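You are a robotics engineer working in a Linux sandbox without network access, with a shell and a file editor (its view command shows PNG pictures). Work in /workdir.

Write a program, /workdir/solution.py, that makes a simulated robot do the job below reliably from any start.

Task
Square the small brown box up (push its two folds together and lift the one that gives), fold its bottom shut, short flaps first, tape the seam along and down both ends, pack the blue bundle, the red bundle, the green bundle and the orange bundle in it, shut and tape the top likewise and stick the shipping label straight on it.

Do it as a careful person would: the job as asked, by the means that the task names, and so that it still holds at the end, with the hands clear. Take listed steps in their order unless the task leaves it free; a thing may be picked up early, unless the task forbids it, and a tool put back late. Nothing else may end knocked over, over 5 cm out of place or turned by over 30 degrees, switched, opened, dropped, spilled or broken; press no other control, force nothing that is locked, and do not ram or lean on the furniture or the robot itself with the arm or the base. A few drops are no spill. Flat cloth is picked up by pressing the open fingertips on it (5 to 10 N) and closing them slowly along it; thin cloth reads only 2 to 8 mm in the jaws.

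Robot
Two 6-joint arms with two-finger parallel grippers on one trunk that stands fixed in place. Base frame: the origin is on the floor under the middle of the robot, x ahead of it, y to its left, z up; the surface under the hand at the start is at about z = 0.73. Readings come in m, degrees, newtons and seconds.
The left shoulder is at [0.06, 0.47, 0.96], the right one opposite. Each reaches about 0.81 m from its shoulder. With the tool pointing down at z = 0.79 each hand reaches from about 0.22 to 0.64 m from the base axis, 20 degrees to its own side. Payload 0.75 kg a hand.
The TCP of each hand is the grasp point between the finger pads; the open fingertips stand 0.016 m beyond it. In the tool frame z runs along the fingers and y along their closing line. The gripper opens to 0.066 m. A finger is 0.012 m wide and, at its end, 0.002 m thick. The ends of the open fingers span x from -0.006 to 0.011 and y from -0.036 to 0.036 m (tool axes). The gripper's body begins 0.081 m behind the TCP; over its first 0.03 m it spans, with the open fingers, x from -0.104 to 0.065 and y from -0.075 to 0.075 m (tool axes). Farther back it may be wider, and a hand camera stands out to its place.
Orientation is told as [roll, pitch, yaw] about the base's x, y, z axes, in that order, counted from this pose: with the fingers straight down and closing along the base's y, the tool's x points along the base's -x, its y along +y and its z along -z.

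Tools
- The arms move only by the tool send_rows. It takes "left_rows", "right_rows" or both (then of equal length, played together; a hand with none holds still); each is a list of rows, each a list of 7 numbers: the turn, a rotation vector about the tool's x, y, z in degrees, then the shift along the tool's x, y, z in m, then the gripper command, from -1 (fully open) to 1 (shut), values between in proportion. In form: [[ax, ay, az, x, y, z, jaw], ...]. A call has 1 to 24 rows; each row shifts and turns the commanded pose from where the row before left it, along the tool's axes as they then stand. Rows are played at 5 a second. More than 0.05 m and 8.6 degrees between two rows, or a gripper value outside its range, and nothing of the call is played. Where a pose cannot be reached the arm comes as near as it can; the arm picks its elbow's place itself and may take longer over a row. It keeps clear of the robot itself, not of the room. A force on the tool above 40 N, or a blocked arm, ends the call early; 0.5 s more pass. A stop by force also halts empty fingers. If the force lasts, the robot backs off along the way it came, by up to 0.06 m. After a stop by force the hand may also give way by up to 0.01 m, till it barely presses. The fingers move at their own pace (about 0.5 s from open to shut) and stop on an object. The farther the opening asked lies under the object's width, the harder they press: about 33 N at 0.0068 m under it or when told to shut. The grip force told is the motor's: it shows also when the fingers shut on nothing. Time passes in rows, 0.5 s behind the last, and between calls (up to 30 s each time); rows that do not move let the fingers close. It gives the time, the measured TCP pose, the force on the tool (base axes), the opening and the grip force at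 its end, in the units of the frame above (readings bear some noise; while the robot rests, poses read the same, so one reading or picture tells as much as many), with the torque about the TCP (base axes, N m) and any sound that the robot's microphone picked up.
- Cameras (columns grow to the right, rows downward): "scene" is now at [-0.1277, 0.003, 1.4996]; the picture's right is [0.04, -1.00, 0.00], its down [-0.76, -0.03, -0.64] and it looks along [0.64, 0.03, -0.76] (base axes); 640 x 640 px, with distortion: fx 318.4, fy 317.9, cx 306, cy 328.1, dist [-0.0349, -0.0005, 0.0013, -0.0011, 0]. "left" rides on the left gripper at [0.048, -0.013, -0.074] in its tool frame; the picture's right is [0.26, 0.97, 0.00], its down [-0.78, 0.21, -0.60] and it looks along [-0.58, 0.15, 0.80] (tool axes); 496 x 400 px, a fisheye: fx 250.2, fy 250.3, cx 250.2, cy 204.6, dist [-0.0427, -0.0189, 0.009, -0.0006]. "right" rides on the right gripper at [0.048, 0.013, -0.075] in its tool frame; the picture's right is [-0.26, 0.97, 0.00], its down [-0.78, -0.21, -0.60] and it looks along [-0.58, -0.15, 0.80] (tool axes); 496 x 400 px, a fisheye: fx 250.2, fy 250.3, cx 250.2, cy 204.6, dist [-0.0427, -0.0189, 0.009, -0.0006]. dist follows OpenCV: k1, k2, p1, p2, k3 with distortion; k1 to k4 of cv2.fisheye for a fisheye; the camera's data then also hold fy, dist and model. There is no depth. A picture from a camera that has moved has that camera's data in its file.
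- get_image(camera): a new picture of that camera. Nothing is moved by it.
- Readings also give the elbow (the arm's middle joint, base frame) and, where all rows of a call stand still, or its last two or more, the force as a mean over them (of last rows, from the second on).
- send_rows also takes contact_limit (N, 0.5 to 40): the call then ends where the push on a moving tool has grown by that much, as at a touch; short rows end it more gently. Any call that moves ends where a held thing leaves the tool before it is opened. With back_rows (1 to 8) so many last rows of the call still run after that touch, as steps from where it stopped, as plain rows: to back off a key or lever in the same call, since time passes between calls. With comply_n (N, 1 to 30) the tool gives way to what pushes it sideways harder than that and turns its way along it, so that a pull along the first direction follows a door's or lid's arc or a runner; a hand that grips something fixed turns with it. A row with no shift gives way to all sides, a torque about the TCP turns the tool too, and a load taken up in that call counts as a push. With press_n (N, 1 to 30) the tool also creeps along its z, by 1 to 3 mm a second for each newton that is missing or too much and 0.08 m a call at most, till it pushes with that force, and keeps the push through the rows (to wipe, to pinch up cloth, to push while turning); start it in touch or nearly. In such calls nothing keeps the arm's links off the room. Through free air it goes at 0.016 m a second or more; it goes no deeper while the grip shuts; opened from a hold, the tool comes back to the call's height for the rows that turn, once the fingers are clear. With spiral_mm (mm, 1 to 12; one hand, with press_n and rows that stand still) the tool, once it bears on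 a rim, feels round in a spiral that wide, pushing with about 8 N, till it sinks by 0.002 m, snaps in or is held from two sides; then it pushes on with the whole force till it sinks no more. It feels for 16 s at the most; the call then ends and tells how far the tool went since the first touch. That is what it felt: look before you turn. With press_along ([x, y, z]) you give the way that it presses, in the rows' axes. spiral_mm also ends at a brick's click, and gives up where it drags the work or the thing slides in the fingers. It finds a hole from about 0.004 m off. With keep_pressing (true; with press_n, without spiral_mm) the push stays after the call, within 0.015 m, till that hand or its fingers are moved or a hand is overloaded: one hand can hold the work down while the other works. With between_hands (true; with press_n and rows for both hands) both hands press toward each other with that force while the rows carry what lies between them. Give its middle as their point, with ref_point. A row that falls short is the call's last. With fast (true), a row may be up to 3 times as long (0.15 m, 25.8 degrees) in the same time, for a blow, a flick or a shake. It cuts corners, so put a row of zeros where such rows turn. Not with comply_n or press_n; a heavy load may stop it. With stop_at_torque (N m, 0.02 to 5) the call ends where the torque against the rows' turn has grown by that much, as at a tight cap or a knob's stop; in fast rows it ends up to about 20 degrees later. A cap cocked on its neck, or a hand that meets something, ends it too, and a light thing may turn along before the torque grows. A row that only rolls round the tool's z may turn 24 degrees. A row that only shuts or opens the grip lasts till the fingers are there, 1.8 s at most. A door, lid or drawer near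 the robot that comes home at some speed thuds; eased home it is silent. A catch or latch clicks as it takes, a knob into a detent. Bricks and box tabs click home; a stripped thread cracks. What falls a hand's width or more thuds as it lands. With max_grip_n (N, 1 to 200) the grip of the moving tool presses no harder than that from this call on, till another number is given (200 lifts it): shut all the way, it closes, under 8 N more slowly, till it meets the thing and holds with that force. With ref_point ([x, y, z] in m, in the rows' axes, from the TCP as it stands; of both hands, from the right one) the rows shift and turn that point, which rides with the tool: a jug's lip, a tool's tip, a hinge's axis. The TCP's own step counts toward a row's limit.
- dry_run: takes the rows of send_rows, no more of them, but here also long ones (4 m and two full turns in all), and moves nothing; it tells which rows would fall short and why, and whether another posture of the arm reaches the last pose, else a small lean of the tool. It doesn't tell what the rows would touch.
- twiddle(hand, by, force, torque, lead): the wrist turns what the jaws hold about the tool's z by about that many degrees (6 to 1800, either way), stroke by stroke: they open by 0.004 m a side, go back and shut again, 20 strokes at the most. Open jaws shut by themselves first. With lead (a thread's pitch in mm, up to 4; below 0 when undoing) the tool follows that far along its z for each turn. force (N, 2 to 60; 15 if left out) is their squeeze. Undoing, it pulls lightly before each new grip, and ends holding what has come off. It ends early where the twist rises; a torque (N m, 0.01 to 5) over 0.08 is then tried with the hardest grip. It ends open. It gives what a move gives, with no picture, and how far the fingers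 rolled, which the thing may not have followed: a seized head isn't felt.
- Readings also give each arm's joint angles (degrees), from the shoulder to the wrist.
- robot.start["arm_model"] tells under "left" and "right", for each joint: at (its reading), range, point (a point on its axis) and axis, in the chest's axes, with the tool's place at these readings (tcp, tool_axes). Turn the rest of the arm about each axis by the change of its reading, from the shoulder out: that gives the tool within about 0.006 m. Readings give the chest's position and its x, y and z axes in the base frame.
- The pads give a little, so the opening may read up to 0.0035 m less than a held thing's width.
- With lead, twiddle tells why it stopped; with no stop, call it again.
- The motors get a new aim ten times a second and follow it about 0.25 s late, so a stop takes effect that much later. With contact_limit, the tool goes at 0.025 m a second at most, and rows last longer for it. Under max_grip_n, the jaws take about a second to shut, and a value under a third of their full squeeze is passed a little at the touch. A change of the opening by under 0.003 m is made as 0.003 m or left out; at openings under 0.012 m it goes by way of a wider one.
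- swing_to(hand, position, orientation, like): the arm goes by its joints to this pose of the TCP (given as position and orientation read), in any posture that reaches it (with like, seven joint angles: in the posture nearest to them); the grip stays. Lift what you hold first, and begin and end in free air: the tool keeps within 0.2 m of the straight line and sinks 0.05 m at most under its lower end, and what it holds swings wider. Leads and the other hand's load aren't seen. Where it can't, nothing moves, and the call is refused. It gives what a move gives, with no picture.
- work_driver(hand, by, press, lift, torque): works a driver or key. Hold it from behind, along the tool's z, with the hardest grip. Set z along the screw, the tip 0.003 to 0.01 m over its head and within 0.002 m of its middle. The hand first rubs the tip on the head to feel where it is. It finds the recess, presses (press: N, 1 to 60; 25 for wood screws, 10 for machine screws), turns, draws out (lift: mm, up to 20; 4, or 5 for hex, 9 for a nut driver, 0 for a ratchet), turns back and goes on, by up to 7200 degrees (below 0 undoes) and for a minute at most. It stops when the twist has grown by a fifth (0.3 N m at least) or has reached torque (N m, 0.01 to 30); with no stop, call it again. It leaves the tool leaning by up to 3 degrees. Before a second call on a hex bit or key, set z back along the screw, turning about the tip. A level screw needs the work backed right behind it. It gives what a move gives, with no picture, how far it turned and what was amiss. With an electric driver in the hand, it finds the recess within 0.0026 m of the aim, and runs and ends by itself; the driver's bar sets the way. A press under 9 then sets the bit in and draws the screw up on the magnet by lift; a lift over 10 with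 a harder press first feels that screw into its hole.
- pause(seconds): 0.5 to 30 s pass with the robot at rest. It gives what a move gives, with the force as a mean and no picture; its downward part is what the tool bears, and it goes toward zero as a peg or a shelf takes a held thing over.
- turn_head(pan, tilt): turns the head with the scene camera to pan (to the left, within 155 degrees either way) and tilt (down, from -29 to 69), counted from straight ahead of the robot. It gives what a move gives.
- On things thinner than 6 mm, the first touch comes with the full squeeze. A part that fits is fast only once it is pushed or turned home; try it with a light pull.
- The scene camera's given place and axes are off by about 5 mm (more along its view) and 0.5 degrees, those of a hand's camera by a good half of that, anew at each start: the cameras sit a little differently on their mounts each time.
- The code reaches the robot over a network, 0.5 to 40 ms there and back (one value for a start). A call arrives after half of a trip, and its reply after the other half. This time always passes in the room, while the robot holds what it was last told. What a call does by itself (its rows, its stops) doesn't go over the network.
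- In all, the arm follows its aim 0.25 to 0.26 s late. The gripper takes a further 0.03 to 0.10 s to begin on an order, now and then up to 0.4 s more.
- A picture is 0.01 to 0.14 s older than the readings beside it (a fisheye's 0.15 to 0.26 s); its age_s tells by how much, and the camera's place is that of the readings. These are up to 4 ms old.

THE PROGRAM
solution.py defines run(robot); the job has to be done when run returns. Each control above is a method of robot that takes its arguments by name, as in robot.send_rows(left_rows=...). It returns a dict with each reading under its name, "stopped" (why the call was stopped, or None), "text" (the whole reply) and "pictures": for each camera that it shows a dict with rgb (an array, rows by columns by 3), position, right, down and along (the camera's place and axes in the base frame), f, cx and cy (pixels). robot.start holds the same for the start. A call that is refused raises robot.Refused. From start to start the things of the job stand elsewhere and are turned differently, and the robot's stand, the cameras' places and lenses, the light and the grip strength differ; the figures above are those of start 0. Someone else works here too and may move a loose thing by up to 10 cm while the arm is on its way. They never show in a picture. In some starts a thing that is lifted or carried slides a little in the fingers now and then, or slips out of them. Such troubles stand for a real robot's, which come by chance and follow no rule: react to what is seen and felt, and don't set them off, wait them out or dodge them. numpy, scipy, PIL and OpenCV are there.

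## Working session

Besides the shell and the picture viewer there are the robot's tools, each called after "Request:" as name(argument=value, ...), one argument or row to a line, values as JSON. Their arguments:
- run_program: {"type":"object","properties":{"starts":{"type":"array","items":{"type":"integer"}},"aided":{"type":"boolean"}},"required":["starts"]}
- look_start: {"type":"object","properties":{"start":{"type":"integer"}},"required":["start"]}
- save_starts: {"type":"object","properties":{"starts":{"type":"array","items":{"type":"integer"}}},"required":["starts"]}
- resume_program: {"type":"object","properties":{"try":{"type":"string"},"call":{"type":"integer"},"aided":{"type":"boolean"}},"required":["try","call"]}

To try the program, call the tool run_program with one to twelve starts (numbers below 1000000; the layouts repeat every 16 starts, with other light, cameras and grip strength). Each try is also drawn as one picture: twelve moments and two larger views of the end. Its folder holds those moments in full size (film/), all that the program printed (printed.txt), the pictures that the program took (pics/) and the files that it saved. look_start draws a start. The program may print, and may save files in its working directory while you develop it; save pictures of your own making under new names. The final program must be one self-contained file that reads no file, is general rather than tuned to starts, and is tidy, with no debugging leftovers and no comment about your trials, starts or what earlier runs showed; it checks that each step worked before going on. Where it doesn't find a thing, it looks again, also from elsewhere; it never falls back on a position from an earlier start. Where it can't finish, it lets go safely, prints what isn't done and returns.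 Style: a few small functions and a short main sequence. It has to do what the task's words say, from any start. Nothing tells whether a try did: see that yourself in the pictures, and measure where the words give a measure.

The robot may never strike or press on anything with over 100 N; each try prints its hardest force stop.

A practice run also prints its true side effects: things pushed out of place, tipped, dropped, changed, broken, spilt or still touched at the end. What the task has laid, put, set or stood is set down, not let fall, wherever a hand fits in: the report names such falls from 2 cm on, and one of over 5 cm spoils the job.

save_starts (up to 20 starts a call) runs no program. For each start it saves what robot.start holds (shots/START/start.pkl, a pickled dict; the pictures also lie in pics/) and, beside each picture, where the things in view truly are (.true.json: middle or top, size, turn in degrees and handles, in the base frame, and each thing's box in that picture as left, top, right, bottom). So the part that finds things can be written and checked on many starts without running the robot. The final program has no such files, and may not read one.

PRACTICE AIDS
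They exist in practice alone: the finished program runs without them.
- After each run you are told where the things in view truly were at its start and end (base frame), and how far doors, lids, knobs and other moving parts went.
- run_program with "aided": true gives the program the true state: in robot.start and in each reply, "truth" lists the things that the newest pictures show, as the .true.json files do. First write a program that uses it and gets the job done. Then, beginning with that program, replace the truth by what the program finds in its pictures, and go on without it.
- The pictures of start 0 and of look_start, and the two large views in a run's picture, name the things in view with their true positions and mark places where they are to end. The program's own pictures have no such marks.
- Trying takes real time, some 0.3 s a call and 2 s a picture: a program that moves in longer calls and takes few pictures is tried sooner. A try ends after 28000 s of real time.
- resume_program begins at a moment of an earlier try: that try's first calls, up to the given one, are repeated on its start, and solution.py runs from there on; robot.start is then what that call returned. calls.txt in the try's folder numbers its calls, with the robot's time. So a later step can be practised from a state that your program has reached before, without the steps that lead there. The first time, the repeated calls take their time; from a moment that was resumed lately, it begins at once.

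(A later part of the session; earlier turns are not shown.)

```bash
cd /workdir; cat dev/vision.py dev/find.py
```

```text
def ramp(value, low, high):
    return np.clip((value - low) / (high - low), 0, 1)


def warm(r, g, b):
    hue = (g - b) / np.maximum(r - b, 1)
    return (r - b) / (r + 120) * ramp(hue, 0.15, 0.3) * ramp(hue, 0.98, 0.85)


LIKENESS = {
    "card": lambda r, g, b: ramp(warm(r, g, b), 0.08, 0.36),
    "orange": lambda r, g, b: ramp(warm(r, g, b), 0.2, 0.48),
    "red": lambda r, g, b: ramp((r - 2 * g + b) / (r + 20), 0.05, 0.45) * (r > b),
    "green": lambda r, g, b: ramp((g - r) / (g + 20), -0.03, 0.2) * (g > b),
    "blue": lambda r, g, b: ramp((b - r) / (b + 20), 0.0, 0.35),
    "white": lambda r, g, b: ramp(cv2.morphologyEx(g, cv2.MORPH_CLOSE, np.ones((5, 5))), 90, 255),
}


class View:
    """A picture with its camera."""

    def __init__(self, name, shot):
        self.name, self.fisheye, self.dist = name, shot["model"] == "fisheye", np.array(shot["dist"], float)
        self.tone, self.maps = cv2.GaussianBlur(shot["rgb"].astype(np.float32), (0, 0), 0.7), {}
        self.focus, self.centre = np.array([shot["f"], shot["fy"]]), np.array([shot["cx"], shot["cy"]])
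        self.T = pose(shot["position"], aim(shot["along"], x=shot["right"]))

    def like(self, colour):
        if colour not in self.maps:
            self.maps[colour] = LIKENESS[colour](*cv2.split(self.tone + 1)).astype(np.float32)
        return self.maps[colour]

    def pixels(self, points, T=None):
        c, k = at(inv(self.T if T is None else T), points), self.dist
        x, y, off = c[..., 0], c[..., 1], np.hypot(c[..., 0], c[..., 1]) + 1e-12
        if self.fisheye:
            t = np.minimum(np.arctan2(off, c[..., 2]), 1.45)
            s = t * np.polyval([*k[3::-1], 1], t * t) / off
            return np.stack([x * s, y * s], -1) * self.focus + self.centre
        u, v = np.array([x, y]) / np.maximum(c[..., 2], 0.5 * off)
        r = u * u + v * v
        s = np.polyval([k[4], k[1], k[0], 1], r) + 2 * (k[2] * v + k[3] * u)
        return np.stack([u * s + k[3] * r, v * s + k[2] * r], -1) * self.focus + self.centre

    def sample(self, image, points):
        return sample(image, self.pixels(points))


def sample(image, pixels):
    """The image's values at these places; naught outside of it."""
    flat = pixels.reshape(-1, 2).astype(np.float32)
    grid = np.vstack([flat, np.zeros((-len(flat) % 512, 2), np.float32)]).reshape(-1, 512, 2)
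    out = cv2.remap(image, grid, None, cv2.INTER_LINEAR).reshape((-1,) + image.shape[2:])
    return out[:len(flat)].reshape(pixels.shape[:-1] + image.shape[2:])


def placed(T, blocks):
    """Shapes are lists of blocks, each a pose and three half sizes."""
    return [(T @ B, half) for B, half in blocks]


def depths(blocks, eye, rays):
    """How far each ray goes till it meets a block."""
    nearest = np.full(len(rays), np.inf)
    for B, half in blocks:
        o, d = at(inv(B), eye), rays @ B[:3, :3] + 1e-12
        middle, reach = (-o / d).T, np.abs(half / d).T
        enter, leave = (middle - reach).max(axis=0), (middle + reach).min(axis=0)
        nearest = np.where((enter < leave) & (enter > 0), np.minimum(nearest, enter), nearest)
    return nearest


def spots(blocks, index, local):
    T = np.array([B for B, _ in blocks])[index]
    return np.einsum("nij,nj->ni", T[:, :3, :3], local) + T[:, :3, 3]


def ribs(blocks, step):
    """Points along the blocks' edges: the block, the place in it, and the edge's direction."""
    index, local, run = [], [], []
    for i, (B, half) in enumerate(blocks):
        for axis in range(3):
            count = int(2 * half[axis] / step + 0.5)
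            if count:
                local.append(np.roll(corners((np.arange(count) + 0.5) * 2 / count - 1, (-1, 1), (-1, 1)), axis, axis=1) * half)
                index += [i] * 4 * count
                run += [B[:3, axis]] * 4 * count
    return np.array(index), np.vstack(local), np.array(run)


def outline(blocks, eye, others=(), step=0.01):
    """The points of the blocks' outline as seen from the eye, each with the direction out of it."""
    index, local, run = ribs(blocks, step)
    rays = spots(blocks, index, local) - eye
    far = np.linalg.norm(rays, axis=1)
    rays, side = rays / far[:, None], np.cross(run, rays)
    side /= np.linalg.norm(side, axis=1, keepdims=True) + 1e-9
    a, b = (depths(blocks, eye, rays + k * side) for k in (3e-4, -3e-4))
    side *= np.where(np.isinf(a), 1, -1)[:, None]
    keep = (np.isinf(a) != np.isinf(b)) & (np.abs(np.minimum(a, b) - far) < 0.01)
    index, local, side, rays, far = (v[keep] for v in (index, local, side, rays, far))
    keep = np.isinf(depths(blocks, eye, rays + 0.015 * side)) & (depths(others, eye, rays + 0.01 * side) > far)
    return index[keep], local[keep], side[keep]


def edges(view, T, colour, blocks, others, reach):
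    """Where, within reach (pixels) of the blocks' outline, the picture steps from the thing's colour to another."""
    index, local, side = outline(blocks, T[:3, 3], others)
    if not len(index):
        return (index, local, local[:, :2], local[:, :2]), 0
    points = spots(blocks, index, local)
    px = view.pixels(points, T)
    normal = view.pixels(points + 0.001 * side, T) - px
    normal /= np.linalg.norm(normal, axis=1, keepdims=True) + 1e-9
    offsets = np.arange(-reach - 5, reach + 5.1, 0.5)
    line = px[:, None] + offsets[:, None] * normal[:, None]
    like, tone = sample(view.like(colour), line), sample(view.tone, line)
    step = convolve1d(like, np.r_[-np.ones(8), 0, np.ones(8)] / 8, axis=1)
    change = np.linalg.norm(np.gradient(tone, axis=1), axis=2)
    score = np.maximum(step, 0) * change * np.exp(-(offsets / reach) ** 2)
    rows, k = np.arange(len(px)), score[:, 10:-10].argmax(axis=1) + 10
    around = k[:, None] + np.arange(-4, 5)
    weights = change[rows[:, None], around] ** 2 + 1e-9
    target = px + normal * ((offsets[around] * weights).sum(axis=1) / weights.sum(axis=1))[:, None]
    inner, outer = tone[rows, k - 7].max(axis=1), tone[rows, k + 7].max(axis=1)
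    shown = (inner > 45) & (outer > (10 if colour == "white" else 0.6 * inner))
    keep = shown & (step[rows, k] > 0.15)
    return (index[keep], local[keep], normal[keep], target[keep]), shown.sum()


def fit(model, guess, spread, views, colour, reaches, others=(), cameras=None):
    """Adjusts a model's numbers till its outline lies on the pictures' edges; also tells what share of it does."""
    names = sorted({view.name for view in views})
    count, cameras = len(guess), cameras or (lambda p: [view.T for view in views])
    guess, spread = np.r_[guess, [0.4] * len(names)], np.r_[spread, [0.5] * len(names)]
    p = guess

    def misses(p):
        blocks, bleed = model(p[:count]), dict(zip(names, p[count:]))
        return np.concatenate([((view.pixels(spots(blocks, index, local), T) - target) * normal).sum(axis=1) - bleed[view.name]
                               for view, T, (index, local, normal, target) in zip(views, cameras(p[:count]), found)])
    for reach in reaches:
        blocks = model(p[:count])
        found, shown = zip(*(edges(view, T, colour, blocks, others, reach) for view, T in zip(views, cameras(p[:count]))))
        r = misses(p)
        J = np.column_stack([(misses(p + 0.01 * d) - r) / 0.01 for d in np.diag(spread)])
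        for _ in range(3):
            w = 1 / (1 + (4 * r / reach) ** 2) / (0.5 * reach) ** 2
            p = p - spread * np.linalg.solve(J.T @ (w[:, None] * J) + np.eye(len(p)), J.T @ (w * r) + (p - guess) / spread)
            r = misses(p)
    return p[:count], np.sum(np.abs(r) < 1.5) / max(sum(shown), 25)


def slid(T, x, y, turn):
    """T, shifted on the table and turned about the upright through it."""
    return pose(T[:3, 3] + [x, y, 0], rot(Z, turn) @ T[:3, :3])


def search(view, colour, blocks, T, reach, turn, step):
    """Where near T, on a grid, the blocks' outline parts their colour from the rest best."""
    ticks = np.arange(-int(reach / step), int(reach / step) + 1) * step
    shifts, like, best = corners(ticks, ticks, 0), cv2.blur(view.like(colour), (3, 3)), (-np.inf, T)
    for angle in np.arange(-turn, turn + 1, 6):
        shape = placed(slid(T, 0, 0, angle), blocks)
        index, local, side = outline(shape, view.T[:3, 3], step=2.5 * step)
        points = spots(shape, index, local) + shifts[:, None]
        score = np.tanh(5 * (view.sample(like, points - step * side) - view.sample(like, points + step * side))).mean(axis=1)
        if score.max() > best[0]:
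            best = score.max(), slid(T, *shifts[score.argmax(), :2], angle)
    return best[1]


def place_of(views, colour, blocks, T, reach, turn, step):
    """The pose of a thing that rests on the table near T, and how well it fits."""
    T = search(views[0], colour, blocks, T, reach, turn, step)
    p, share = fit(lambda p: placed(slid(T, *p), blocks), [0, 0, 0], [0.02, 0.02, 8], views, colour, (8, 5, 3, 2))
    return slid(T, *p), share


TABLE, CARD, FLAP = 0.73, 0.0035, 0.082
HALF = np.array([0.11, 0.0825, 0.061])
SHORT, LONG = 0, 1
LID = HALF[2] + CARD / 2
BUNDLE = np.array([0.147, 0.037, 0.1])
COLOURS = ("blue", "red", "green", "orange")
LABEL = [(pose(), np.array([0.057, 0.038, 0.0003]))]
FEEDER = [(pose([0.028, 0, -0.0375]), np.array([0.061, 0.06, 0.0375]))] + LABEL
HANDLE = [(pose([-0.09, -0.017, 0]), np.array([0.063, 0.011, 0.016]))]
HUB = [(pose([0.04, 0.01, 0.025], rot(Z, a)), np.array([0.037, 0.0066, 0.001])) for a in range(0, 180, 20)]
GUN = HANDLE + [(pose([0.04, 0.01, 0]), np.array([0.052, 0.052, 0.029])), (pose([0.075, -0.035, 0]), np.array([0.079, 0.028, 0.029]))]
SURVEY = np.array([[-4, -29, 142, 64, 60, 48], [54, 11, 88, 0, 49, -30], [76, 22, 70, -24, 94, 33], [8, 31, 57, 30, 107, -42], PARKED], float)


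def panels(opening=90.0, upper=(0, 0), lower=(0, 0)):
    """The box's walls and flaps as blocks in its own frame; the flaps' angles are told as short, long."""
    d = rot(Z, 180 - opening) @ X
    blocks = []
    for kind, run, centre in ((SHORT, d, HALF[0] * X), (LONG, -X, HALF[1] * d)):
        for side in (1, -1):
            n, half, height = side * np.array([run[1], -run[0], 0]), HALF[1 - kind], (0.057, 0.061)[kind]
            middle, R = side * centre + n * CARD / 2, np.column_stack([-side * run, -n, -Z]) * [1, -1, -1]
            blocks.append((pose(middle, R), np.array([half, CARD / 2, height])))
            for end, flaps in ((1, upper), (-1, lower)):
                F = R @ rot(X, end * flaps[kind])
                blocks.append((pose(middle + end * (height * Z + FLAP / 2 * F[:, 2]), F), np.array([half - 0.002, CARD / 2, FLAP / 2])))
    return blocks


def lying(x, y, turn, opening=90.0):
    """The box on a long wall, its near end the upper one in its own frame; x and y are of that wall's middle."""
    a = np.radians(opening)
    return pose([x, y, TABLE + CARD], rot(Z, turn)) @ pose(HALF[1] * np.array([0, -np.cos(a), np.sin(a)]), np.column_stack([Y, Z, X]))


def look(rig, *cameras):
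    rig.call("pause", seconds=0.5)
    views = [View(name, rig.call("get_image", camera=name)["pictures"][name]) for name in cameras]
    for view in views:
        if view.name in HANDS:
            view.q = rig.joints(view.name)
            view.T = rig.pose(view.name) @ rig.mount.setdefault(view.name, inv(rig.reading(view.name)) @ view.T)
        else:
            view.T = rig.mount.setdefault(view.name, view.T)
    return views


def twist(v):
    return pose(v[:3], turned(np.radians(v[3:])))


def flat_box(views, near=None):
    """The pose of the wall that the flat box lies on."""
    blocks = placed(inv(pose(TABLE * Z)) @ lying(0, 0, 0, 2), panels(2))
    T, share = place_of(views, "card", blocks, *((pose([0.43, 0.03, TABLE]), 0.2, 42) if near is None else (near, 0.12, 24)), 0.012)
    return T, share


def calibrate(rig, views, flat):
    """Finds the joints' offsets and the cameras' places from pictures of the flat box, and corrects the views."""
    blocks = placed(inv(pose(TABLE * Z)) @ lying(0, 0, 0, 2), panels(2))

    def settings(p):
        return {"scene": (None, rig.mount["scene"] @ twist(p[3:9])), "left": (p[9:15], rig.mount["left"] @ twist(p[15:21])),
                "right": (p[21:27], rig.mount["right"] @ twist(p[27:33]))}

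    def cameras(p):
        now = settings(p)
        return [links(v.name, v.q + now[v.name][0])[2] @ now[v.name][1] if v.name in HANDS else now[v.name][1] for v in views]
    spread = [0.02, 0.02, 4] + [0.004, 0.004, 0.007, 0.5, 0.5, 0.5] + 2 * [1.5, 0.6, 0.6, 4, 3, 4, 0.003, 0.003, 0.003, 0.3, 0.3, 0.3]
    p, share = fit(lambda p: placed(slid(flat, *p[:3]), blocks), np.zeros(33), spread, views, "card", (30, 20, 10, 5, 3, 2), cameras=cameras)
    if share > 0.6:
        for view, T in zip(views, cameras(p)):
            view.T = T
        for name, (offset, mount) in settings(p).items():
            rig.mount[name] = mount
            if name in HANDS:
                rig.arm[name].correct(offset)
    return slid(flat, *p[:3]), share


def plan(z, cell):
    """A level grid over the table's left half."""
    x, y = np.meshgrid(np.arange(0.15, 0.85, cell), np.arange(-0.1, 0.7, cell), indexing="ij")
    return np.dstack([x, y, np.full(x.shape, z)])


def table_corner(view):
    """The x of the table's near edge and the y of its left edge."""
    grid = plan(TABLE, 0.004)
    grey = view.sample(view.tone[..., 1], grid)
    top = grey > 0.72 * np.percentile(grey[20:, :120], 70)
    near = grid[np.argmax(top[:, 40:125], axis=0), 0, 0]
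    left = grid[0, -1 - np.argmax(top[45:160, ::-1], axis=1), 1]
    return np.median(near), np.median(left)


def wires(views):
    """How much of the bindings' fine dark pattern the views show at the height of the bundles' tops."""
    grid, found, told = plan(TABLE + BUNDLE[2], 0.002), 0, 0.1
    for view in views:
        tone = view.sample(view.tone, grid)
        grey = tone.max(axis=2)
        paper = cv2.morphologyEx(grey, cv2.MORPH_CLOSE, np.ones((5, 5)))
        seen = view.sample(cv2.erode(cv2.dilate(view.tone.max(axis=2), np.ones((9, 9))), np.ones((13, 13))), grid) > 80
        trust = seen * ((view.T[2, 3] - grid[..., 2]) / np.linalg.norm(grid - view.T[:3, 3], axis=2)) ** 3
        found = found + trust * ramp((paper - grey) / (paper + 20), 0.01, 0.12) * ramp(tone.min(axis=2) / (grey + 1), 0.65, 0.8) * (paper > 90)
        told = told + trust
    return (found / told).astype(np.float32)


def frame(half, step):
    """Points just inside of a rectangle and just outside of it."""
    ticks = np.array([[a, b] for t in np.linspace(-0.85, 0.85, 5) for a, b in ((t, 1), (t, -1), (1, t), (-1, t))])
    return np.array([ticks * (half - step), ticks * (half + step)])


def likely_bundles(views, pattern, middle, reach, turns, step):
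    """For each colour the best score on a grid of poses, and that pose."""
    ticks = np.arange(-reach, reach + step / 2, step)
    places, pattern = middle + corners(ticks, ticks, 0), cv2.GaussianBlur(pattern, (0, 0), step / 0.004)
    colours = [np.dstack([view.like(colour) for colour in COLOURS]) for view in views]
    face = np.insert(frame(BUNDLE[::2] / 2, max(step, 0.004)), 1, 0, axis=2)
    rows, rim = corners(np.linspace(-0.07, 0.07, 15), (-0.012, 0, 0.012), 0), np.insert(frame(BUNDLE[:2] / 2, 0.003 + step / 2)[1], 2, 0, axis=1)
    scores = []
    for R in (rot(Z, turn) for turn in turns):
        on, off = (sample(pattern, ((places[:, None] + p @ R.T)[..., 1::-1] - [-0.1, 0.15]) / 0.002).mean(axis=1) for p in (rows, rim))
        covers = 0
        for view, like in zip(views, colours):
            near = places + np.sign((view.T[:3, 3] - places) @ R[:, 1])[:, None] * R[:, 1] * BUNDLE[1] / 2
            covers = covers + np.tanh(3 * -np.diff(view.sample(like, near[:, None, None] + face @ R.T), axis=1)[:, 0]).mean(axis=1)
        scores.append((0.3 + on - 0.7 * off)[:, None] * np.maximum(covers / len(views) + 0.05, 0))
    best = [np.unravel_index(s.argmax(), s.shape) + (s.max(),) for s in np.moveaxis(scores, 2, 0)]
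    return {colour: (score, pose(places[j], rot(Z, turns[i]))) for colour, (i, j, score) in zip(COLOURS, best)}


def find_bundles(views, colours):
    """The poses of those of these bundles that are seen standing on the table."""
    pattern, found = wires(views), {}
    rough = likely_bundles(views, pattern, np.array([0.5, 0.3, TABLE + BUNDLE[2] / 2]), 0.3, np.arange(0, 180, 12), 0.012)
    for colour in colours:
        T = rough[colour][1]
        for reach, turn, step in ((0.02, 3, 0.004), (0.0045, 1, 0.0015)):
            score, T = likely_bundles(views, pattern, T[:3, 3], reach, heading(T) + turn * np.arange(-4, 5), step)[colour]
        if score > 0.0:
            found[colour] = T; SC[colour]=score
    return found


def find_label(views, near=None):
    """The label on its feeder; its x points from the free end to the other."""
    return place_of(views, "white", LABEL, *((pose([0.48, -0.32, 0.805]), 0.2, 42) if near is None else (near, 0.12, 24)), 0.008)


def find_gun(views, near=None):
    return place_of(views, "red", HANDLE + HUB, *((pose([0.46, -0.45, 0.759]), 0.2, 60) if near is None else (near, 0.12, 30)), 0.008)
```

```bash
cd /workdir; cat dev/steps.py dev/devtools.py dev/dev2.py
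```

```text
TABLE, CARD, FLAP = 0.73, 0.0035, 0.082
HALF = np.array([0.11, 0.0825, 0.061])
SHORT, LONG = 0, 1
LID = HALF[2] + CARD / 2
ROLLER, ROLLER_RADIUS = np.array([0.140, -0.050, 0]), 0.0115


def flap_point(kind, side, angle, out, along_hinge=0.0, lift=CARD / 2):
    """A point of an upper flap's outer face in the box's frame, this far out from its hinge."""
    a, n = np.radians(angle), side * np.eye(3)[kind]
    hinge = n * (HALF[kind] + CARD / 2) + Z * (0.061 if kind == LONG else 0.057) + along_hinge * np.eye(3)[1 - kind]
    return hinge + out * (Z * np.cos(a) - n * np.sin(a)) + lift * (n * np.cos(a) + Z * np.sin(a))


def tip(p, R):
    return pose(np.asarray(p, float) - 0.016 * R[:, 2], R)


def leaning(toward, deg):
    """The fingers' direction when the hand leans this far from upright toward a level direction."""
    return -unit(toward) * np.sin(np.radians(deg)) - Z * np.cos(np.radians(deg))


def jaw_for(opening):
    return float(np.clip(1 - opening / 0.033, -1, 1))


def easiest(h, ways, enough=10):
    """The first of these ways that leaves the arm's joints enough room, or else the roomiest."""
    tried = []
    for way in ways:
        tried.append((branch(h, way)[0], way))
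        if tried[-1][0] >= enough:
            break
    return max(tried, key=lambda t: t[0])[1]


def on_flap(box, kind, side, angle, lean, opening, out, flip=1, aside=0, along_hinge=0.0, yaw=0.0):
    """The tool with the pad of its outer finger on a flap."""
    n = side * box[:3, kind]
    R = rot(Z, yaw) @ rot(n, aside) @ aim(leaning(n, lean), y=n * flip)
    return pose(at(box, flap_point(kind, side, angle, out, along_hinge)) - R @ [0.003, flip * opening / 2, 0.016], R)


def flap_way(h, box, kind, side, steps, along_hinge=0.0):
    def way(flip, aside):
        poses = [on_flap(box, kind, side, *step, flip, aside, along_hinge) for step in steps]
        return [shifted(poses[0], 0.05 * Z)] + poses
    return easiest(h, (way(flip, aside) for aside in (0, 10, -10, 20, -20, 30, -30) for flip in (1, -1)))


def park(rig, *hands):
    for h in hands or HANDS:
        rig.travel(h, PARKED)


def rise(rig, height, *hands):
    rig.relax(*hands)
    rig.move(speed=0.08, **{h: shifted(rig.goal(h), height * Z) for h in hands})


def fold(rig, box, kind, sides, steps):
    """Folds flaps in, each with the hand that it is given to."""
    ways = {h: flap_way(h, box, kind, side, steps) for h, side in sides.items()}
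    rig.grip(**{h: jaw_for(steps[0][2]) for h in ways})
    for h, way in ways.items():
        rig.enter(h, way)
    for i, (angle, _, opening, _) in enumerate(steps, 1):
        for h, side in sides.items():
            rig.arm[h].jaw = jaw_for(opening)
            rig.arm[h].load = FLAP_FORCE[kind] * np.clip(angle / 15, 0, 1) * leaning(side * box[:3, kind], 90 - angle)
        rig.move(speed=0.05, **{h: way[i] for h, way in ways.items()})
        note(rig, str(angle) + str([np.round(rig.arm[h].trim, 1) for h in ways]))
        if angle < 80:
            rig.insist(*ways, gain=0.5)
    return ways


FLAP_FORCE = (4.5, 7.0)
LONG_FOLD = [(a, lean, 0.034, 0.06) for a, lean in ((-10, 15), (3, 20), (10, 23), (18, 26), (28, 28), (38, 32), (50, 36), (62, 40))] + [
    (70, 40, 0.025, 0.056), (80, 38, 0.016, 0.052), (88, 36, 0.012, 0.05), (97, 36, 0.012, 0.05)]


def gun_at(box, x, z, tilt):
    """The gun with its roller over the seam, x from the middle and z over the lid, leaning ahead by tilt."""
    R = rot(Y, tilt) @ np.column_stack([-Z, -X, Y])
    return box @ pose([x, 0, LID + z] - R @ ROLLER, R)


def resting(x, y, az, tilt, depth, lift=0.0):
    """The box on the table, its upper end tilted toward the robot; depth is from its middle to its lower end."""
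    t = np.radians(tilt)
    return pose([x, y, TABLE + lift + (HALF[1] + CARD) * abs(np.sin(t)) + depth * np.cos(t)], rot(Z, az) @ rot(X, -tilt))


def carry(rig, way, grips, squeeze=0.0, speed=0.12):
    """Takes the box through the poses of the way, with the hands on it where the grips tell."""
    for A, B in zip(way, way[1:]):
        for h in HANDS:
            rig.arm[h].load = squeeze * SIDE[h] * B[:3, 0]
        if rig.move(speed=speed, **{h: [blend(A, B, s) @ grips[h] for s in np.linspace(0, 1, 7)[1:]] for h in HANDS}):
            raise Failed("the box met something")
        note(rig)


def heading(T):
    return np.degrees(np.arctan2(T[1, 0], T[0, 0]))


def hook(h, spot, lean, flip, aside):
    """The outer finger's pad on an end wall, the inner finger beyond that wall's edge."""
    n = -SIDE[h] * X
    R = rot(X, aside) @ aim(leaning(n, lean), y=n * flip)
    return pose(n * (HALF[0] + CARD) + [0, *spot] - R @ [0.003, flip * 0.033, 0.016], R)


def squeeze_along(rig, way, choices, jaw, force):
    """Holds the box between the hands by its end walls and takes it through the poses of the way."""
    def course(h, G):
        beside = shifted(G, -0.02 * SIDE[h] * X)
        return [shifted(way[0] @ beside, 0.06 * Z), way[0] @ beside] + [B @ G for B in way] + [way[-1] @ beside, shifted(way[-1] @ beside, 0.08 * Z)]
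    ways = {h: easiest(h, (course(h, G) for G in choices(h))) for h in HANDS}
    rig.grip(left=jaw, right=jaw)
    for h in HANDS:
        rig.enter(h, ways[h])
    rig.move(**{h: w[1] for h, w in ways.items()})
    rig.settle(*HANDS)
    rig.move(speed=0.03, **{h: w[2] for h, w in ways.items()})
    carry(rig, way[:1] + way, {h: inv(way[0]) @ w[2] for h, w in ways.items()}, force)
    rig.relax(*HANDS)
    rig.move(speed=0.04, **{h: w[-2] for h, w in ways.items()})
    rig.move(**{h: w[-1] for h, w in ways.items()})


def slide_shut_box(rig, box, goal):
    way = [box] + [shifted(blend(box, goal, s), 0.004 * Z) for s in (0, 0.5, 1)] + [goal]
    squeeze_along(rig, way, lambda h: (hook(h, (0, LID - 0.022), 32, flip, aside) for aside in (0, -12, 12, -24) for flip in (1, -1)), -1, 7)


def lay_down(rig, box, x):
    """Lays the box on its side, the taped end away from the robot."""
    way = [resting(box[0, 3] + (x - box[0, 3]) * s, box[1, 3], heading(box), -90 * s, 0.143, 0.015) for s in np.linspace(0, 1, 4)]
    way = [box] + way + [shifted(way[-1], -0.015 * Z)]
    squeeze_along(rig, way, lambda h: (hook(h, (0.058, 0.02), 54, flip, -55) for flip in (-SIDE[h], SIDE[h])), -1, 10)
    return way[-1] @ pose(R=rot(X, 180))


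def pinch(h, lean):
    """The fingers on either face of a short flap, the hand leaning away from the robot by this much."""
    return pose([-SIDE[h] * (HALF[0] + CARD / 2), 0, 0.123], rot(X, lean) @ aim(-Z, x=Y))


def stand_up(rig, box, depth, goal):
    """Takes the lying box by its short flaps and stands it on its far end, with a new grip half way."""
    x, y = (box[:2, 3] + goal[:2, 3]) / 2
    half = resting(max(x, 0.42), y, 90, 45, depth)
    first = [box, shifted(box, 0.01 * Z), resting(box[0, 3], y, 90, 68, depth, 0.01), shifted(half, 0.01 * Z), half]
    second = [half, shifted(half, 0.01 * Z), resting((x + goal[0, 3]) / 2, y, 90, 22, depth, 0.01), resting(*goal[:2, 3], 90, 0, depth, 0.012), shifted(goal, 0.012 * Z), goal]
    grips = {h: pinch(h, 45) for h in HANDS}
    rig.grip(left=-1, right=-1)
    for h in HANDS:
        rig.enter(h, [box @ grips[h] @ pose([0, 0, -0.08])] + [B @ grips[h] for B in first])
    rig.move(speed=0.06, **{h: box @ grips[h] for h in HANDS})
    rig.grip(left=1, right=1)
    carry(rig, first, grips)
    for h in HANDS:
        grips[h] = pinch(h, -10)
        rig.grip(**{h: 0.3})
        rig.move(**{h: half @ grips[h]})
        rig.grip(**{h: 1})
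    carry(rig, second, grips)
    rig.grip(left=0, right=0)
    rise(rig, 0.045, *HANDS)


BUNDLE = np.array([0.147, 0.037, 0.1])
FLOOR = -0.057 + CARD / 2
SLOTS = ((-0.075, 14), (-0.052, 11), (0.075, -14), (0.008, 0))


def in_box(box, x, z, lean=0.0, yaw=0.0):
    """A bundle across the box, the middle of its foot at x, its lowest edge z over the floor, its top leaning to the left."""
    R = rot(Y, lean) @ rot(Z, 90 + yaw)
    return box @ pose([x, 0, FLOOR + z + BUNDLE[1] / 2 * abs(np.sin(np.radians(lean)))] + R @ [0, 0, BUNDLE[2] / 2], R)


def stow(rig, box, grip, x, lean):
    """Lets the held bundle in between the flaps slantwise, turns it across and stands it in its place."""
    entry = 0.01
    def way(yaw):
        poses = [(entry, 0.21, 0, yaw), (entry, 0.15, 0, yaw), (entry, 0.145, 0, 0), (entry, 0.11, 0, 0)]
        poses += [(x, 0.02, lean, 0)] if x > 0 else [(0, 0.03, 0, 0), (x, 0.008, lean, 0)]
        return [in_box(box, *p) @ grip for p in poses + [(x, -0.003, lean, 0)]]
    way = easiest("left", map(way, (-50, 50)))
    rig.enter("left", way)
    rig.settle("left")
    for T in way[1:]:
        rig.move(speed=0.06, left=T)
        note(rig, "stow")
    rig.grip(left=jaw_for(0.047))
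    note(rig, "open")
    rig.move(speed=0.06, left=[way[-1] @ pose([0, 0, -0.03]), shifted(way[-1] @ pose([0, 0, -0.03]), 0.09 * Z)])


GUN_GRIP = pose([-0.046, -0.017, -0.004], rot(Y, -42) @ rot(Z, 180) @ DOWN)
STROKE = [(-0.128, -0.054, -10, 9, 0, 0.008), (-0.128, -0.01, -10, 9, 0, 0.04), (-0.128, -0.008, -10, 0, 0, 0.004), (-0.128, 0.017, -10, 0, 0, 0.04),
          (-0.104, 0.017, -10, 0, 0, 0.04), (-0.104, 0.0115, -10, 1, -9, 0.01), (0.0, 0.0115, -10, 1, -9, 0.04),
          (0.05, 0.0115, 15, 1, -9, 0.04), (0.105, 0.0115, 50, 1, -9, 0.04), (0.132, 0.0115, 66, 1, -9, 0.04), (0.128, -0.01, 66, -9, -1, 0.02),
          (0.128, -0.055, 66, -9, -1, 0.04), (0.128, -0.055, 58, -9, -1, 0.04), (0.132, -0.055, 50, -9, -1, 0.04), (0.138, -0.055, 42, -5, 0, 0.04),
          (0.15, -0.055, 40, 0, 0, 0.04), (0.17, -0.045, 40, 0, 0, 0.04), (0.18, 0.03, 30, 0, 0, 0.04)]


def tape(rig, box, held):
    """Runs the gun up one end, along the seam and down the other end, while the left hand keeps the flaps shut."""
    def roll(points):
        for x, z, tilt, ahead, up, speed in points:
            rig.arm["right"].load = box[:3, :3] @ [ahead, 0, up]
            rig.move(speed=speed, spin=20, right=gun_at(box, x, z, tilt) @ inv(held))
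            roller(rig, box, str((x, z, tilt)))

    def beside(flip, aside):
        R = rot(box[:3, 1], aside) @ aim(leaning(-box[:3, 1], 27), y=flip * box[:3, 1])
        return [tip(at(box, [x, -0.07, LID + z]), R) for x, z in ((0.085, 0.04), (0.05, 0.02), (0.05, 0))]
    lead_in = [gun_at(box, *p) @ inv(held) for p in ((-0.16, 0.02, -10), (-0.15, -0.055, -10))]
    rig.enter("right", lead_in + [gun_at(box, *p[:3]) @ inv(held) for p in STROKE[3::3]])
    astride = [tip(at(box, [0.085, 0, LID + z]), aim(leaning(box[:3, 0], 25), x=box[:3, 0])) for z in (0.08, -0.002)]
    rig.grip(left=-1)
    rig.enter("left", astride)
    rig.settle("left")
    rig.arm["left"].load = -12 * Z
    rig.move(speed=0.05, left=astride[1])
    rig.move(speed=0.06, right=lead_in[1])
    rig.settle("right")
    roll(STROKE[:7])
    rise(rig, 0.05, "left")
    way = easiest("left", (beside(flip, aside) for aside in (10, 15, 20) for flip in (-1, 1)))
    rig.arm["left"].jaw = 0.8
    rig.move(speed=0.06, left=way)
    rig.arm["left"].load = -14 * Z
    rig.move(left=way[-1])
    roll(STROKE[7:])
    rise(rig, 0.06, "left")

import pickle, os, time, sys, builtins, glob
np.set_printoptions(precision=4, suppress=True, linewidth=200)
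def print(*a):
    with open('out.txt', 'a') as f: builtins.print(*a, file=f)
_call, _play = Rig.call, Rig.play
def _dump(self):
    e = getattr(self, '_entry', None)
    if e is None: return
    e['arm'] = {h: dict(self.arm[h].__dict__) for h in HANDS}
    e['mount'] = dict(self.mount)
    e['mem'] = pickle.dumps(getattr(self, 'mem', None))
    with open('log.pkl', 'ab') as f: pickle.dump(e, f)
    self._entry = None
def _logged(self, name, **args):
    _dump(self)
    reply = _call(self, name, **args)
    self.n = getattr(self, 'n', 0) + 1
    e = dict(n=self.n, name=name, args=args, read={k: v for k, v in self.read.items() if k not in ('pictures', 'arm_model')})
    if name == 'get_image': e['pic'] = reply['pictures'][args['camera']]; e['camera'] = args['camera']
    self._entry = e
    if reply['stopped']: print('   STOP', self.n, reply['stopped'][:95])
    if 'sound' in reply.get('text', '') or 'heard' in reply.get('text', ''): print('   SOUND', self.n, [l for l in reply['text'].split('\n') if 'sound' in l or 'heard' in l])
    for l in reply.get('text', '').split('\n'):
        if 'out of reach' in l or 'leant' in l or 'slid' in l: print('   NOTE', self.n, l.replace('approached as far as the arm can','')[:150])
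    if not ((reply['stopped'] or 'out of reach' in reply['text']) and name == 'send_rows'): _dump(self)
    return reply
def _played(self, *a, **k):
    out = _play(self, *a, **k); _dump(self); return out
Rig.call, Rig.play = _logged, _played
def swing(r,h,T,near=None): return r.swing(h,r.arm[h].solve(T,r.joints(h) if near is None else near))
def show(r, tag='', hands=HANDS):
    for h in hands:
        T = r.pose(h); e = np.round((T[:3,3]-r.goal(h)[:3,3])*1000).astype(int)
        print(f"[{getattr(r,'n',0)}] {tag} {h[0]} p={np.round(T[:3,3],3)} err={e} {gap(T,r.goal(h))[1]:.1f}d F={np.round(r.force(h)).astype(int)} o={r.opening(h)} q={np.round(r.joints(h)).astype(int)}")
def truth(r, look='scene'):
    if look: r.picture(look)
    return {t['name'].replace('small brown box ', ''): t for t in r.read.get('truth', [])}
def brief(t):
    a = sorted((''.join(w[0] for w in k.split()[:2]).replace('bb','Bb').replace('bt','Bt').replace('bw','Bw'), round(v['now'])) for k, v in t.items() if 'now' in v)
    print('   truth', ' '.join(f'{k}{v}' for k, v in a), [(v['centre'], v['yaw'], v.get('tilt')) for k, v in t.items() if k == 'small brown box'])
def P(p, o=(0, 0, 0)): return pose(p, rpy(o))
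def tip(p, R): return pose(np.asarray(p, float) - 0.016 * R[:, 2], R)
def resume(robot, run, n):
    r = Rig(robot)
    f = open(glob.glob(f'/workdir/runs/{run}*/log.pkl')[0], 'rb')
    while True:
        e = pickle.load(f)
        with open('log.pkl', 'ab') as g: pickle.dump({k: v for k, v in e.items() if k != 'pic'}, g)
        if e['n'] == n: break
    for h in HANDS: r.arm[h].__dict__.update(e['arm'][h]); r.arm[h].told_jaw=r.arm[h].jaw; r.arm[h].lead=(r.arm[h].load,r.arm[h].trim)
    r.mount = e.get('mount',{})
    r.n, r.mem = n, pickle.loads(e['mem'])
    r.read = {**e['read'], **robot.start}
    return r
def begin(robot):
    r = Rig(robot)
    for h in HANDS: swing(r,h,P([0.33, -0.33 * SIDE[h], 1.05]))
    return r
def lean(h, a, b=0):
    s = SIDE[h]; return rot(Y, b) @ aim([0, s*np.sin(np.radians(a)), -np.cos(np.radians(a))], x=[0, -s, 0])
def camera_at(h, c, target, up=Z):
    s=SIDE[h]
    C=pose([0.048,0.013*s,-0.0745], Rot.from_matrix(np.array([[-0.26*s,0.97,0],[-0.78,-0.21*s,-0.6],[-0.58,-0.15*s,0.8]]).T).as_matrix())
    a=unit(np.array(target)-c); W=aim(a,y=up)
    return pose(c,W)@inv(C)
def best_camera(r,h,c,target):
    a=unit(np.array(target)-c); u0=unit(np.cross(a,[0.3,0.2,0.9])); best=None
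    for k in range(0,360,10):
        T=camera_at(h,np.array(c),target,rot(a,k)@u0)
        for q in postures(h,T):
            m=np.minimum(q-LIMITS[:,0],LIMITS[:,1]-q).min()
            cost=np.abs(q-r.joints(h)).sum()+(1000 if m<8 else 0)
            if best is None or cost<best[0]: best=(cost,T,q)
    return best
def peek(r,h,c,target):
    b=best_camera(r,h,c,target)
    if b is None or b[0]>1000: print('no view',c); return {}
    try: swing(r,h,b[1],b[2])
    except r.robot.Refused as e: print('refused',str(e)[:100]); return {}
    r.settle(h); r.call('pause',seconds=0.5); return truth(r,h)
ROLLER=np.array([0.140,-0.050,0])
def gun_lying(t):
    g=t['red tape gun']; return pose(g['centre'],rot(Z,g['yaw'])@rot(Y,g['tilt']))
def gun_held(r,t,sign=-1):
    if type(r.robot).__name__=='Fake': return np.array([[.7141,0,.7,.0292],[0,-1,0,-.016],[.7,0,-.7141,.0302],[0,0,0,1]])
    g=t['red tape gun']; T=r.pose('right'); y=sign*T[:3,1]; d=np.array(g['centre'])-g['handles'][0]
    x=unit(d-y*(d@y)); return inv(T)@pose(g['centre'],np.column_stack([x,y,np.cross(x,y)]))
def box_truth(t):
    th=t['left wall']['now'] if 'left wall' in t else t['right wall']['now'] if 'right wall' in t else 180-t['back wall']['now']
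    c,s=np.cos(np.radians(th)),np.sin(np.radians(th)); d=np.array([-c,s,0]); o=np.array([s,c,0])
    W={'front':np.array([0,-.08425,0]),'back':np.array([-.165*c,-.0825+.165*s+.00175,0]),'left':np.array([.11,-.0825,0])+.0825*d+.00175*o,'right':np.array([-.11,-.0825,0])+.0825*d-.00175*o}
    A=[];Q=[]
    for k,v in t.items():
        w=k.split()
        if k=='small brown box': A.append(W['front']); Q.append(v['centre'])
        elif w[0] in W and w[-1]=='wall': A.append(W[w[0]]); Q.append(v['centre'])
        elif w[0] in W and w[-1]=='flap': A.append(W[w[0]]+Z*(1 if w[1]=='top' else -1)*(.061 if w[0] in ('front','back') else .057)); Q.append(v['pivot'])
    A,Q=np.array(A),np.array(Q); R=Rot.align_vectors(Q-Q.mean(0),A-A.mean(0))[0].as_matrix()
    return pose(Q.mean(0)+R@([-.0825*c,0,0]-A.mean(0)),R),th
def boxshow(r,tag='',cam='scene'):
    t=truth(r,cam); B,th=box_truth(t)
    a=sorted((''.join(w[0] for w in k.split()[:2]).replace('bb','Bb').replace('bt','Bt'), round(v['now'])) for k, v in t.items() if 'flap' in k)
    print(f"[{r.n}] {tag} box={np.round(B[:3,3],3)} az={np.degrees(np.arctan2(B[1,0],B[0,0])):.0f} Z={np.round(B[:3,2],2)} th={th}",' '.join(f'{k}{v}' for k,v in a),'|',*[f"{h[0]}{np.round((r.pose(h)[:3,3]-r.goal(h)[:3,3])*1000).astype(int)}" for h in HANDS])
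    return B,th,t

def locate(r,expect=None,cam='scene'):
    "true box as an upright frame with X to the left"
    if expect is not None and type(r.robot).__name__=='Fake': return expect
    B,th=box_truth(truth(r,cam)); x=B[:3,0]*np.sign(B[1,0]) ; x[2]=0
    return pose(B[:3,3],aim(Z,x=x))
def note(r,tag=''):
    try: boxshow(r,tag)
    except Exception as e: print(tag,'no box',e)
def roller(r,box,tag=''):
    t=truth(r)
    if 'red tape gun' in t:
        G=inv(box)@r.pose('right')@gun_held(r,t); print('      roller',np.round((at(G,ROLLER)-[0,0,LID])*1000),'tilt',round(np.degrees(np.arctan2(-G[0,0],-G[2,0]))),end='') if 0 else None
        tag+=f" roller {np.round((at(G,ROLLER)-[0,0,LID])*1000)} tilt {np.degrees(np.arctan2(-G[0,0],-G[2,0])):.0f}"
    try: boxshow(r,tag,None)
    except Exception as e: print(tag,'no box')
def take_gun(r):
    r.grip(right=-1); swing(r,'right',P([0.40,-0.50,0.95])); r.settle('right'); G=gun_lying(truth(r,'right'))
    T=G@pose([-.046,-.017,-.004],rot(Y,-42)@rot(Z,180)@DOWN)
    swing(r,'right',shifted(T,[0,0,0.07]),np.array([0,20,140,160,40,0])); r.move(right=T,speed=0.06); r.settle('right')
    r.grip(right=1); r.move(right=shifted(T,[0,0,0.07]),speed=0.05); r.call('pause',seconds=1); H=gun_held(r,truth(r,'right'))
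    r.move(right=shifted(T,[0.03,0,0.28])); return G,H

_note=note
def note(r,tag=''): _note(r,tag.split('[')[0])
OFF15=dict(left=[-.32,-.19,-.27,-.15,2.15,-1.73],right=[-.08,-.05,-.3,-.97,1.95,4.13])
def cal15(r):
    for h in HANDS:
        a=r.arm[h]; a.offset=np.array(OFF15[h]); a.goal=a.true(a.q)
def bundles(t): return {k.split()[0]:v for k,v in t.items() if 'bundle' in k}
def note(r,tag=''):
    try:
        t=truth(r); B,th=box_truth(t); box=pose(B[:3,3],aim(Z,x=B[:3,0]*np.sign(B[1,0])))
        a=sorted((''.join(w[0] for w in k.split()[:2]).replace('bb','Bb').replace('bt','Bt'), round(v['now'])) for k, v in t.items() if 'flap' in k and (('top' in k)==(B[2,2]>0) or abs(B[2,2])<.7))
        print(f"[{r.n}] {tag.split('[')[0]} {np.round(B[:3,3],3)} az{heading(box):.0f}",f"Z={np.round(B[:3,2],2)}" if abs(B[2,2])<.999 else '',f'th{th}' if abs(th-88)>3 else '',' '.join(f'{k}{v}' for k,v in a),*[f"{h[0]}{np.round((r.pose(h)[:3,3]-r.goal(h)[:3,3])*1000).astype(int)}" for h in HANDS],
          *[f"{k[0]}{np.round(at(inv(box),v['centre'])*1000).astype(int)}y{wrap(v['yaw']-heading(box)-90,180):.0f}t{v['tilt']}" for k,v in bundles(t).items() if np.linalg.norm(v['centre'][:2]-B[:2,3])<0.13 and tag.startswith(('stow','open','done'))])
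    except Exception as e: print(tag,'no box',e)
```

```bash
cd /workdir; for f in dev/e6.py dev/e7.py; do echo "## $f"; cat $f; done; echo "## 014"; sed -n '/^def run/,$p' runs/014_start15/solution.py; echo "## 015";  sed -n '/^def run/,$p' runs/015_start15/solution.py; echo '## 012'; sed -n '/^def run/,$p' runs/012_start15/solution.py
```

```text
## dev/e6.py
HK=lambda h: np.array([0.003,-SIDE[h]*0.033,0.016])
def hook(h, p, a=14):
    s=SIDE[h]; R=rpy([s*a,0,0])
    return pose(np.array(p)-R@HK(h),R)
def run(robot):
    r = begin(robot)
    x=0.425; yl=0.132; yr=-0.253
    r.move(left=hook('left',[x,yl+0.008,0.9],10), right=hook('right',[x,yr-0.02,0.85],14))
    r.move(left=hook('left',[x,yl+0.008,0.76],10), right=hook('right',[x,yr-0.02,0.76]),speed=0.1); r.settle(*HANDS)
    r.move(left=hook('left',[x,yl+0.008,0.735],10),speed=0.03); r.move(left=hook('left',[x,yl-0.012,0.735],12),speed=0.03); show(r)
    yl-=0.012; yr-=0.012
    r.move(left=hook('left',[x,yl+0.006,0.724],14), right=hook('right',[x,yr-0.008,0.724]),speed=0.02); show(r,'table')
    z0={h:at(r.pose(h),HK(h))[2] for h in HANDS}; print(z0); brief(truth(r))
    for zl,zr in [(0.003,0.009),(0.0015,0.007),(0.004,0.007),(0.002,0.010)]:
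        zl+=z0['left']; zr+=z0['right']
        r.move(left=hook('left',[x,yl+0.006,zl]), right=hook('right',[x,yr-0.006,zr]),speed=0.03); r.settle(*HANDS,within=0.001); show(r,'at')
        for d in [0.002,0.015,0.03,0.045]:
            r.move(left=hook('left',[x-0.6*d,yl-d,zl]), right=hook('right',[x-0.5*d,yr+d,zr]),speed=0.03)
            t=truth(r); 
            if d==0.015: r.picture('left'); r.picture('right')
            if t['left wall']['now']>2.05: brief(t); show(r); 
            if t['left wall']['now']>4: break
        print(zl,zr,t['left wall']['now']); show(r)
        r.move(right=shifted(r.goal('right'),[0,0,0.012]),speed=0.02); t=truth(r); brief(t); show(r)
        r.picture('right')
        if t['left wall']['now']>4: break
        r.move(right=shifted(r.goal('right'),[0,0,-0.012]),speed=0.02)
        r.move(left=hook('left',[x,yl+0.006,zl]), right=hook('right',[x,yr-0.006,zr]),speed=0.03)
## dev/e7.py
def hook(h, p, a=14, half=0.033):
    s=SIDE[h]; R=rpy([s*a,0,0])
    return pose(np.array(p)-R@np.array([0.003,-s*half,0.016]),R)
def walls(t): return t['left wall']['now'] if 'left wall' in t else 180-t['back wall']['now']
def run(robot):
    r = resume(robot,'014',105)
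    x=0.425; yl=0.120; yr=-0.265; zl=0.7316; zr=0.7404
    def go(th,push,roll,half=0.033,rr=14,dz=0,left=True):
        c,s=np.cos(np.radians(th)),np.sin(np.radians(th))
        r.arm['left'].jaw=1-2*half/0.033
        r.move(left=hook('left',[x-0.6*push,yl-push,zl-0.004],roll,half) if left else r.goal('left'), right=hook('right',[x-0.5*push,yr+push+0.165*(1-c),zr+0.165*s-dz],rr),speed=0.04)
        t=truth(r); print(th,walls(t)); brief(t); show(r)
    go(64,0.008,36,0); go(72,0.006,42,0); go(80,0.005,42,0,dz=0.010); go(82,0.003,42,0,dz=0.021); r.picture('right')
    r.move(left=shifted(r.goal('left'),[0,0.02,0.0]),speed=0.05); brief(truth(r))
    r.move(left=[shifted(r.goal('left'),[0,0.0,0.12]),P([.35,.33,1.0])]); brief(truth(r))
    for th in [90,100,110,120,130,110,90]: go(th,0.0,0,0,dz=0.021,left=False)
    r.move(right=shifted(r.goal('right'),[0,0,0.008]),speed=0.05); brief(truth(r))
    r.move(right=shifted(r.goal('right'),[0,0,0.04]),speed=0.05); brief(truth(r))
    r.call('pause',seconds=10); brief(truth(r))
## 014
def run(robot):
    r = resume(robot,'012',84)
    x=0.425; yl=0.120; yr=-0.265; zl=0.7316; zr=0.7404
    def go(th,push,roll,half=0.033,rr=14):
        c,s=np.cos(np.radians(th)),np.sin(np.radians(th))
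        r.arm['left'].jaw=1-2*half/0.033
        r.move(left=hook('left',[x-0.6*push,yl-push,zl],roll,half), right=hook('right',[x-0.5*push,yr+push+0.165*(1-c),zr+0.165*s],rr),speed=0.04)
        t=truth(r); print(th,walls(t)); brief(t); show(r)
    go(7,0.042,18); go(11,0.04,22); go(15,0.04,25); go(20,0.036,28)
    go(23,0.032,25,0.022); go(26,0.03,22,0.011); go(30,0.025,20,0.0); go(40,0.018,20,0);r.picture('right'); go(50,0.012,20,0)
    go(60,0.008,22,0); r.picture('right')
    go(50,0.0,22,0); go(40,0.0,22,0); go(30,-0.005,22,0)
## 015
def run(robot):
    r = resume(robot,'014',105)
    x=0.425; yl=0.120; yr=-0.265; zl=0.7316; zr=0.7404
    def go(th,push,roll,half=0.033,rr=14,dz=0,left=True):
        c,s=np.cos(np.radians(th)),np.sin(np.radians(th))
        r.arm['left'].jaw=1-2*half/0.033
        r.move(left=hook('left',[x-0.6*push,yl-push,zl-0.004],roll,half) if left else r.goal('left'), right=hook('right',[x-0.5*push,yr+push+0.165*(1-c),zr+0.165*s-dz],rr),speed=0.04)
        t=truth(r); print(th,walls(t)); brief(t); show(r)
    go(64,0.008,36,0); go(72,0.006,42,0); go(80,0.005,42,0,dz=0.010); go(82,0.003,42,0,dz=0.021); r.picture('right')
    r.move(left=shifted(r.goal('left'),[0,0.02,0.0]),speed=0.05); brief(truth(r))
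    r.move(left=[shifted(r.goal('left'),[0,0.0,0.12]),P([.35,.33,1.0])]); brief(truth(r))
    for th in [90,100,110,120,130,110,90]: go(th,0.0,0,0,dz=0.021,left=False)
    r.move(right=shifted(r.goal('right'),[0,0,0.008]),speed=0.05); brief(truth(r))
    r.move(right=shifted(r.goal('right'),[0,0,0.04]),speed=0.05); brief(truth(r))
    r.call('pause',seconds=10); brief(truth(r))
## 012
def run(robot):
    r = begin(robot)
    x=0.425; yl=0.132; yr=-0.253
    r.move(left=hook('left',[x,yl+0.008,0.9],10), right=hook('right',[x,yr-0.02,0.85],14))
    r.move(left=hook('left',[x,yl+0.008,0.76],10), right=hook('right',[x,yr-0.02,0.76]),speed=0.1); r.settle(*HANDS)
    r.move(left=hook('left',[x,yl+0.008,0.735],10),speed=0.03); r.move(left=hook('left',[x,yl-0.012,0.735],12),speed=0.03); show(r)
    yl-=0.012; yr-=0.012
    r.move(left=hook('left',[x,yl+0.006,0.724],14), right=hook('right',[x,yr-0.008,0.724]),speed=0.02); show(r,'table')
    z0={h:at(r.pose(h),HK(h))[2] for h in HANDS}; print(z0); brief(truth(r))
    for zl,zr in [(0.003,0.009),(0.0015,0.007),(0.004,0.007),(0.002,0.010)]:
        zl+=z0['left']; zr+=z0['right']
        r.move(left=hook('left',[x,yl+0.006,zl]), right=hook('right',[x,yr-0.006,zr]),speed=0.03); r.settle(*HANDS,within=0.001); show(r,'at')
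        for d in [0.002,0.015,0.03,0.045]:
            r.move(left=hook('left',[x-0.6*d,yl-d,zl]), right=hook('right',[x-0.5*d,yr+d,zr]),speed=0.03)
            t=truth(r); 
            if d==0.015: r.picture('left'); r.picture('right')
            if t['left wall']['now']>2.05: brief(t); show(r); 
            if t['left wall']['now']>4: break
        print(zl,zr,t['left wall']['now']); show(r)
        r.move(right=shifted(r.goal('right'),[0,0,0.012]),speed=0.02); t=truth(r); brief(t); show(r)
        r.picture('right')
        if t['left wall']['now']>4: break
        r.move(right=shifted(r.goal('right'),[0,0,-0.012]),speed=0.02)
        r.move(left=hook('left',[x,yl+0.006,zl]), right=hook('right',[x,yr-0.006,zr]),speed=0.03)
```

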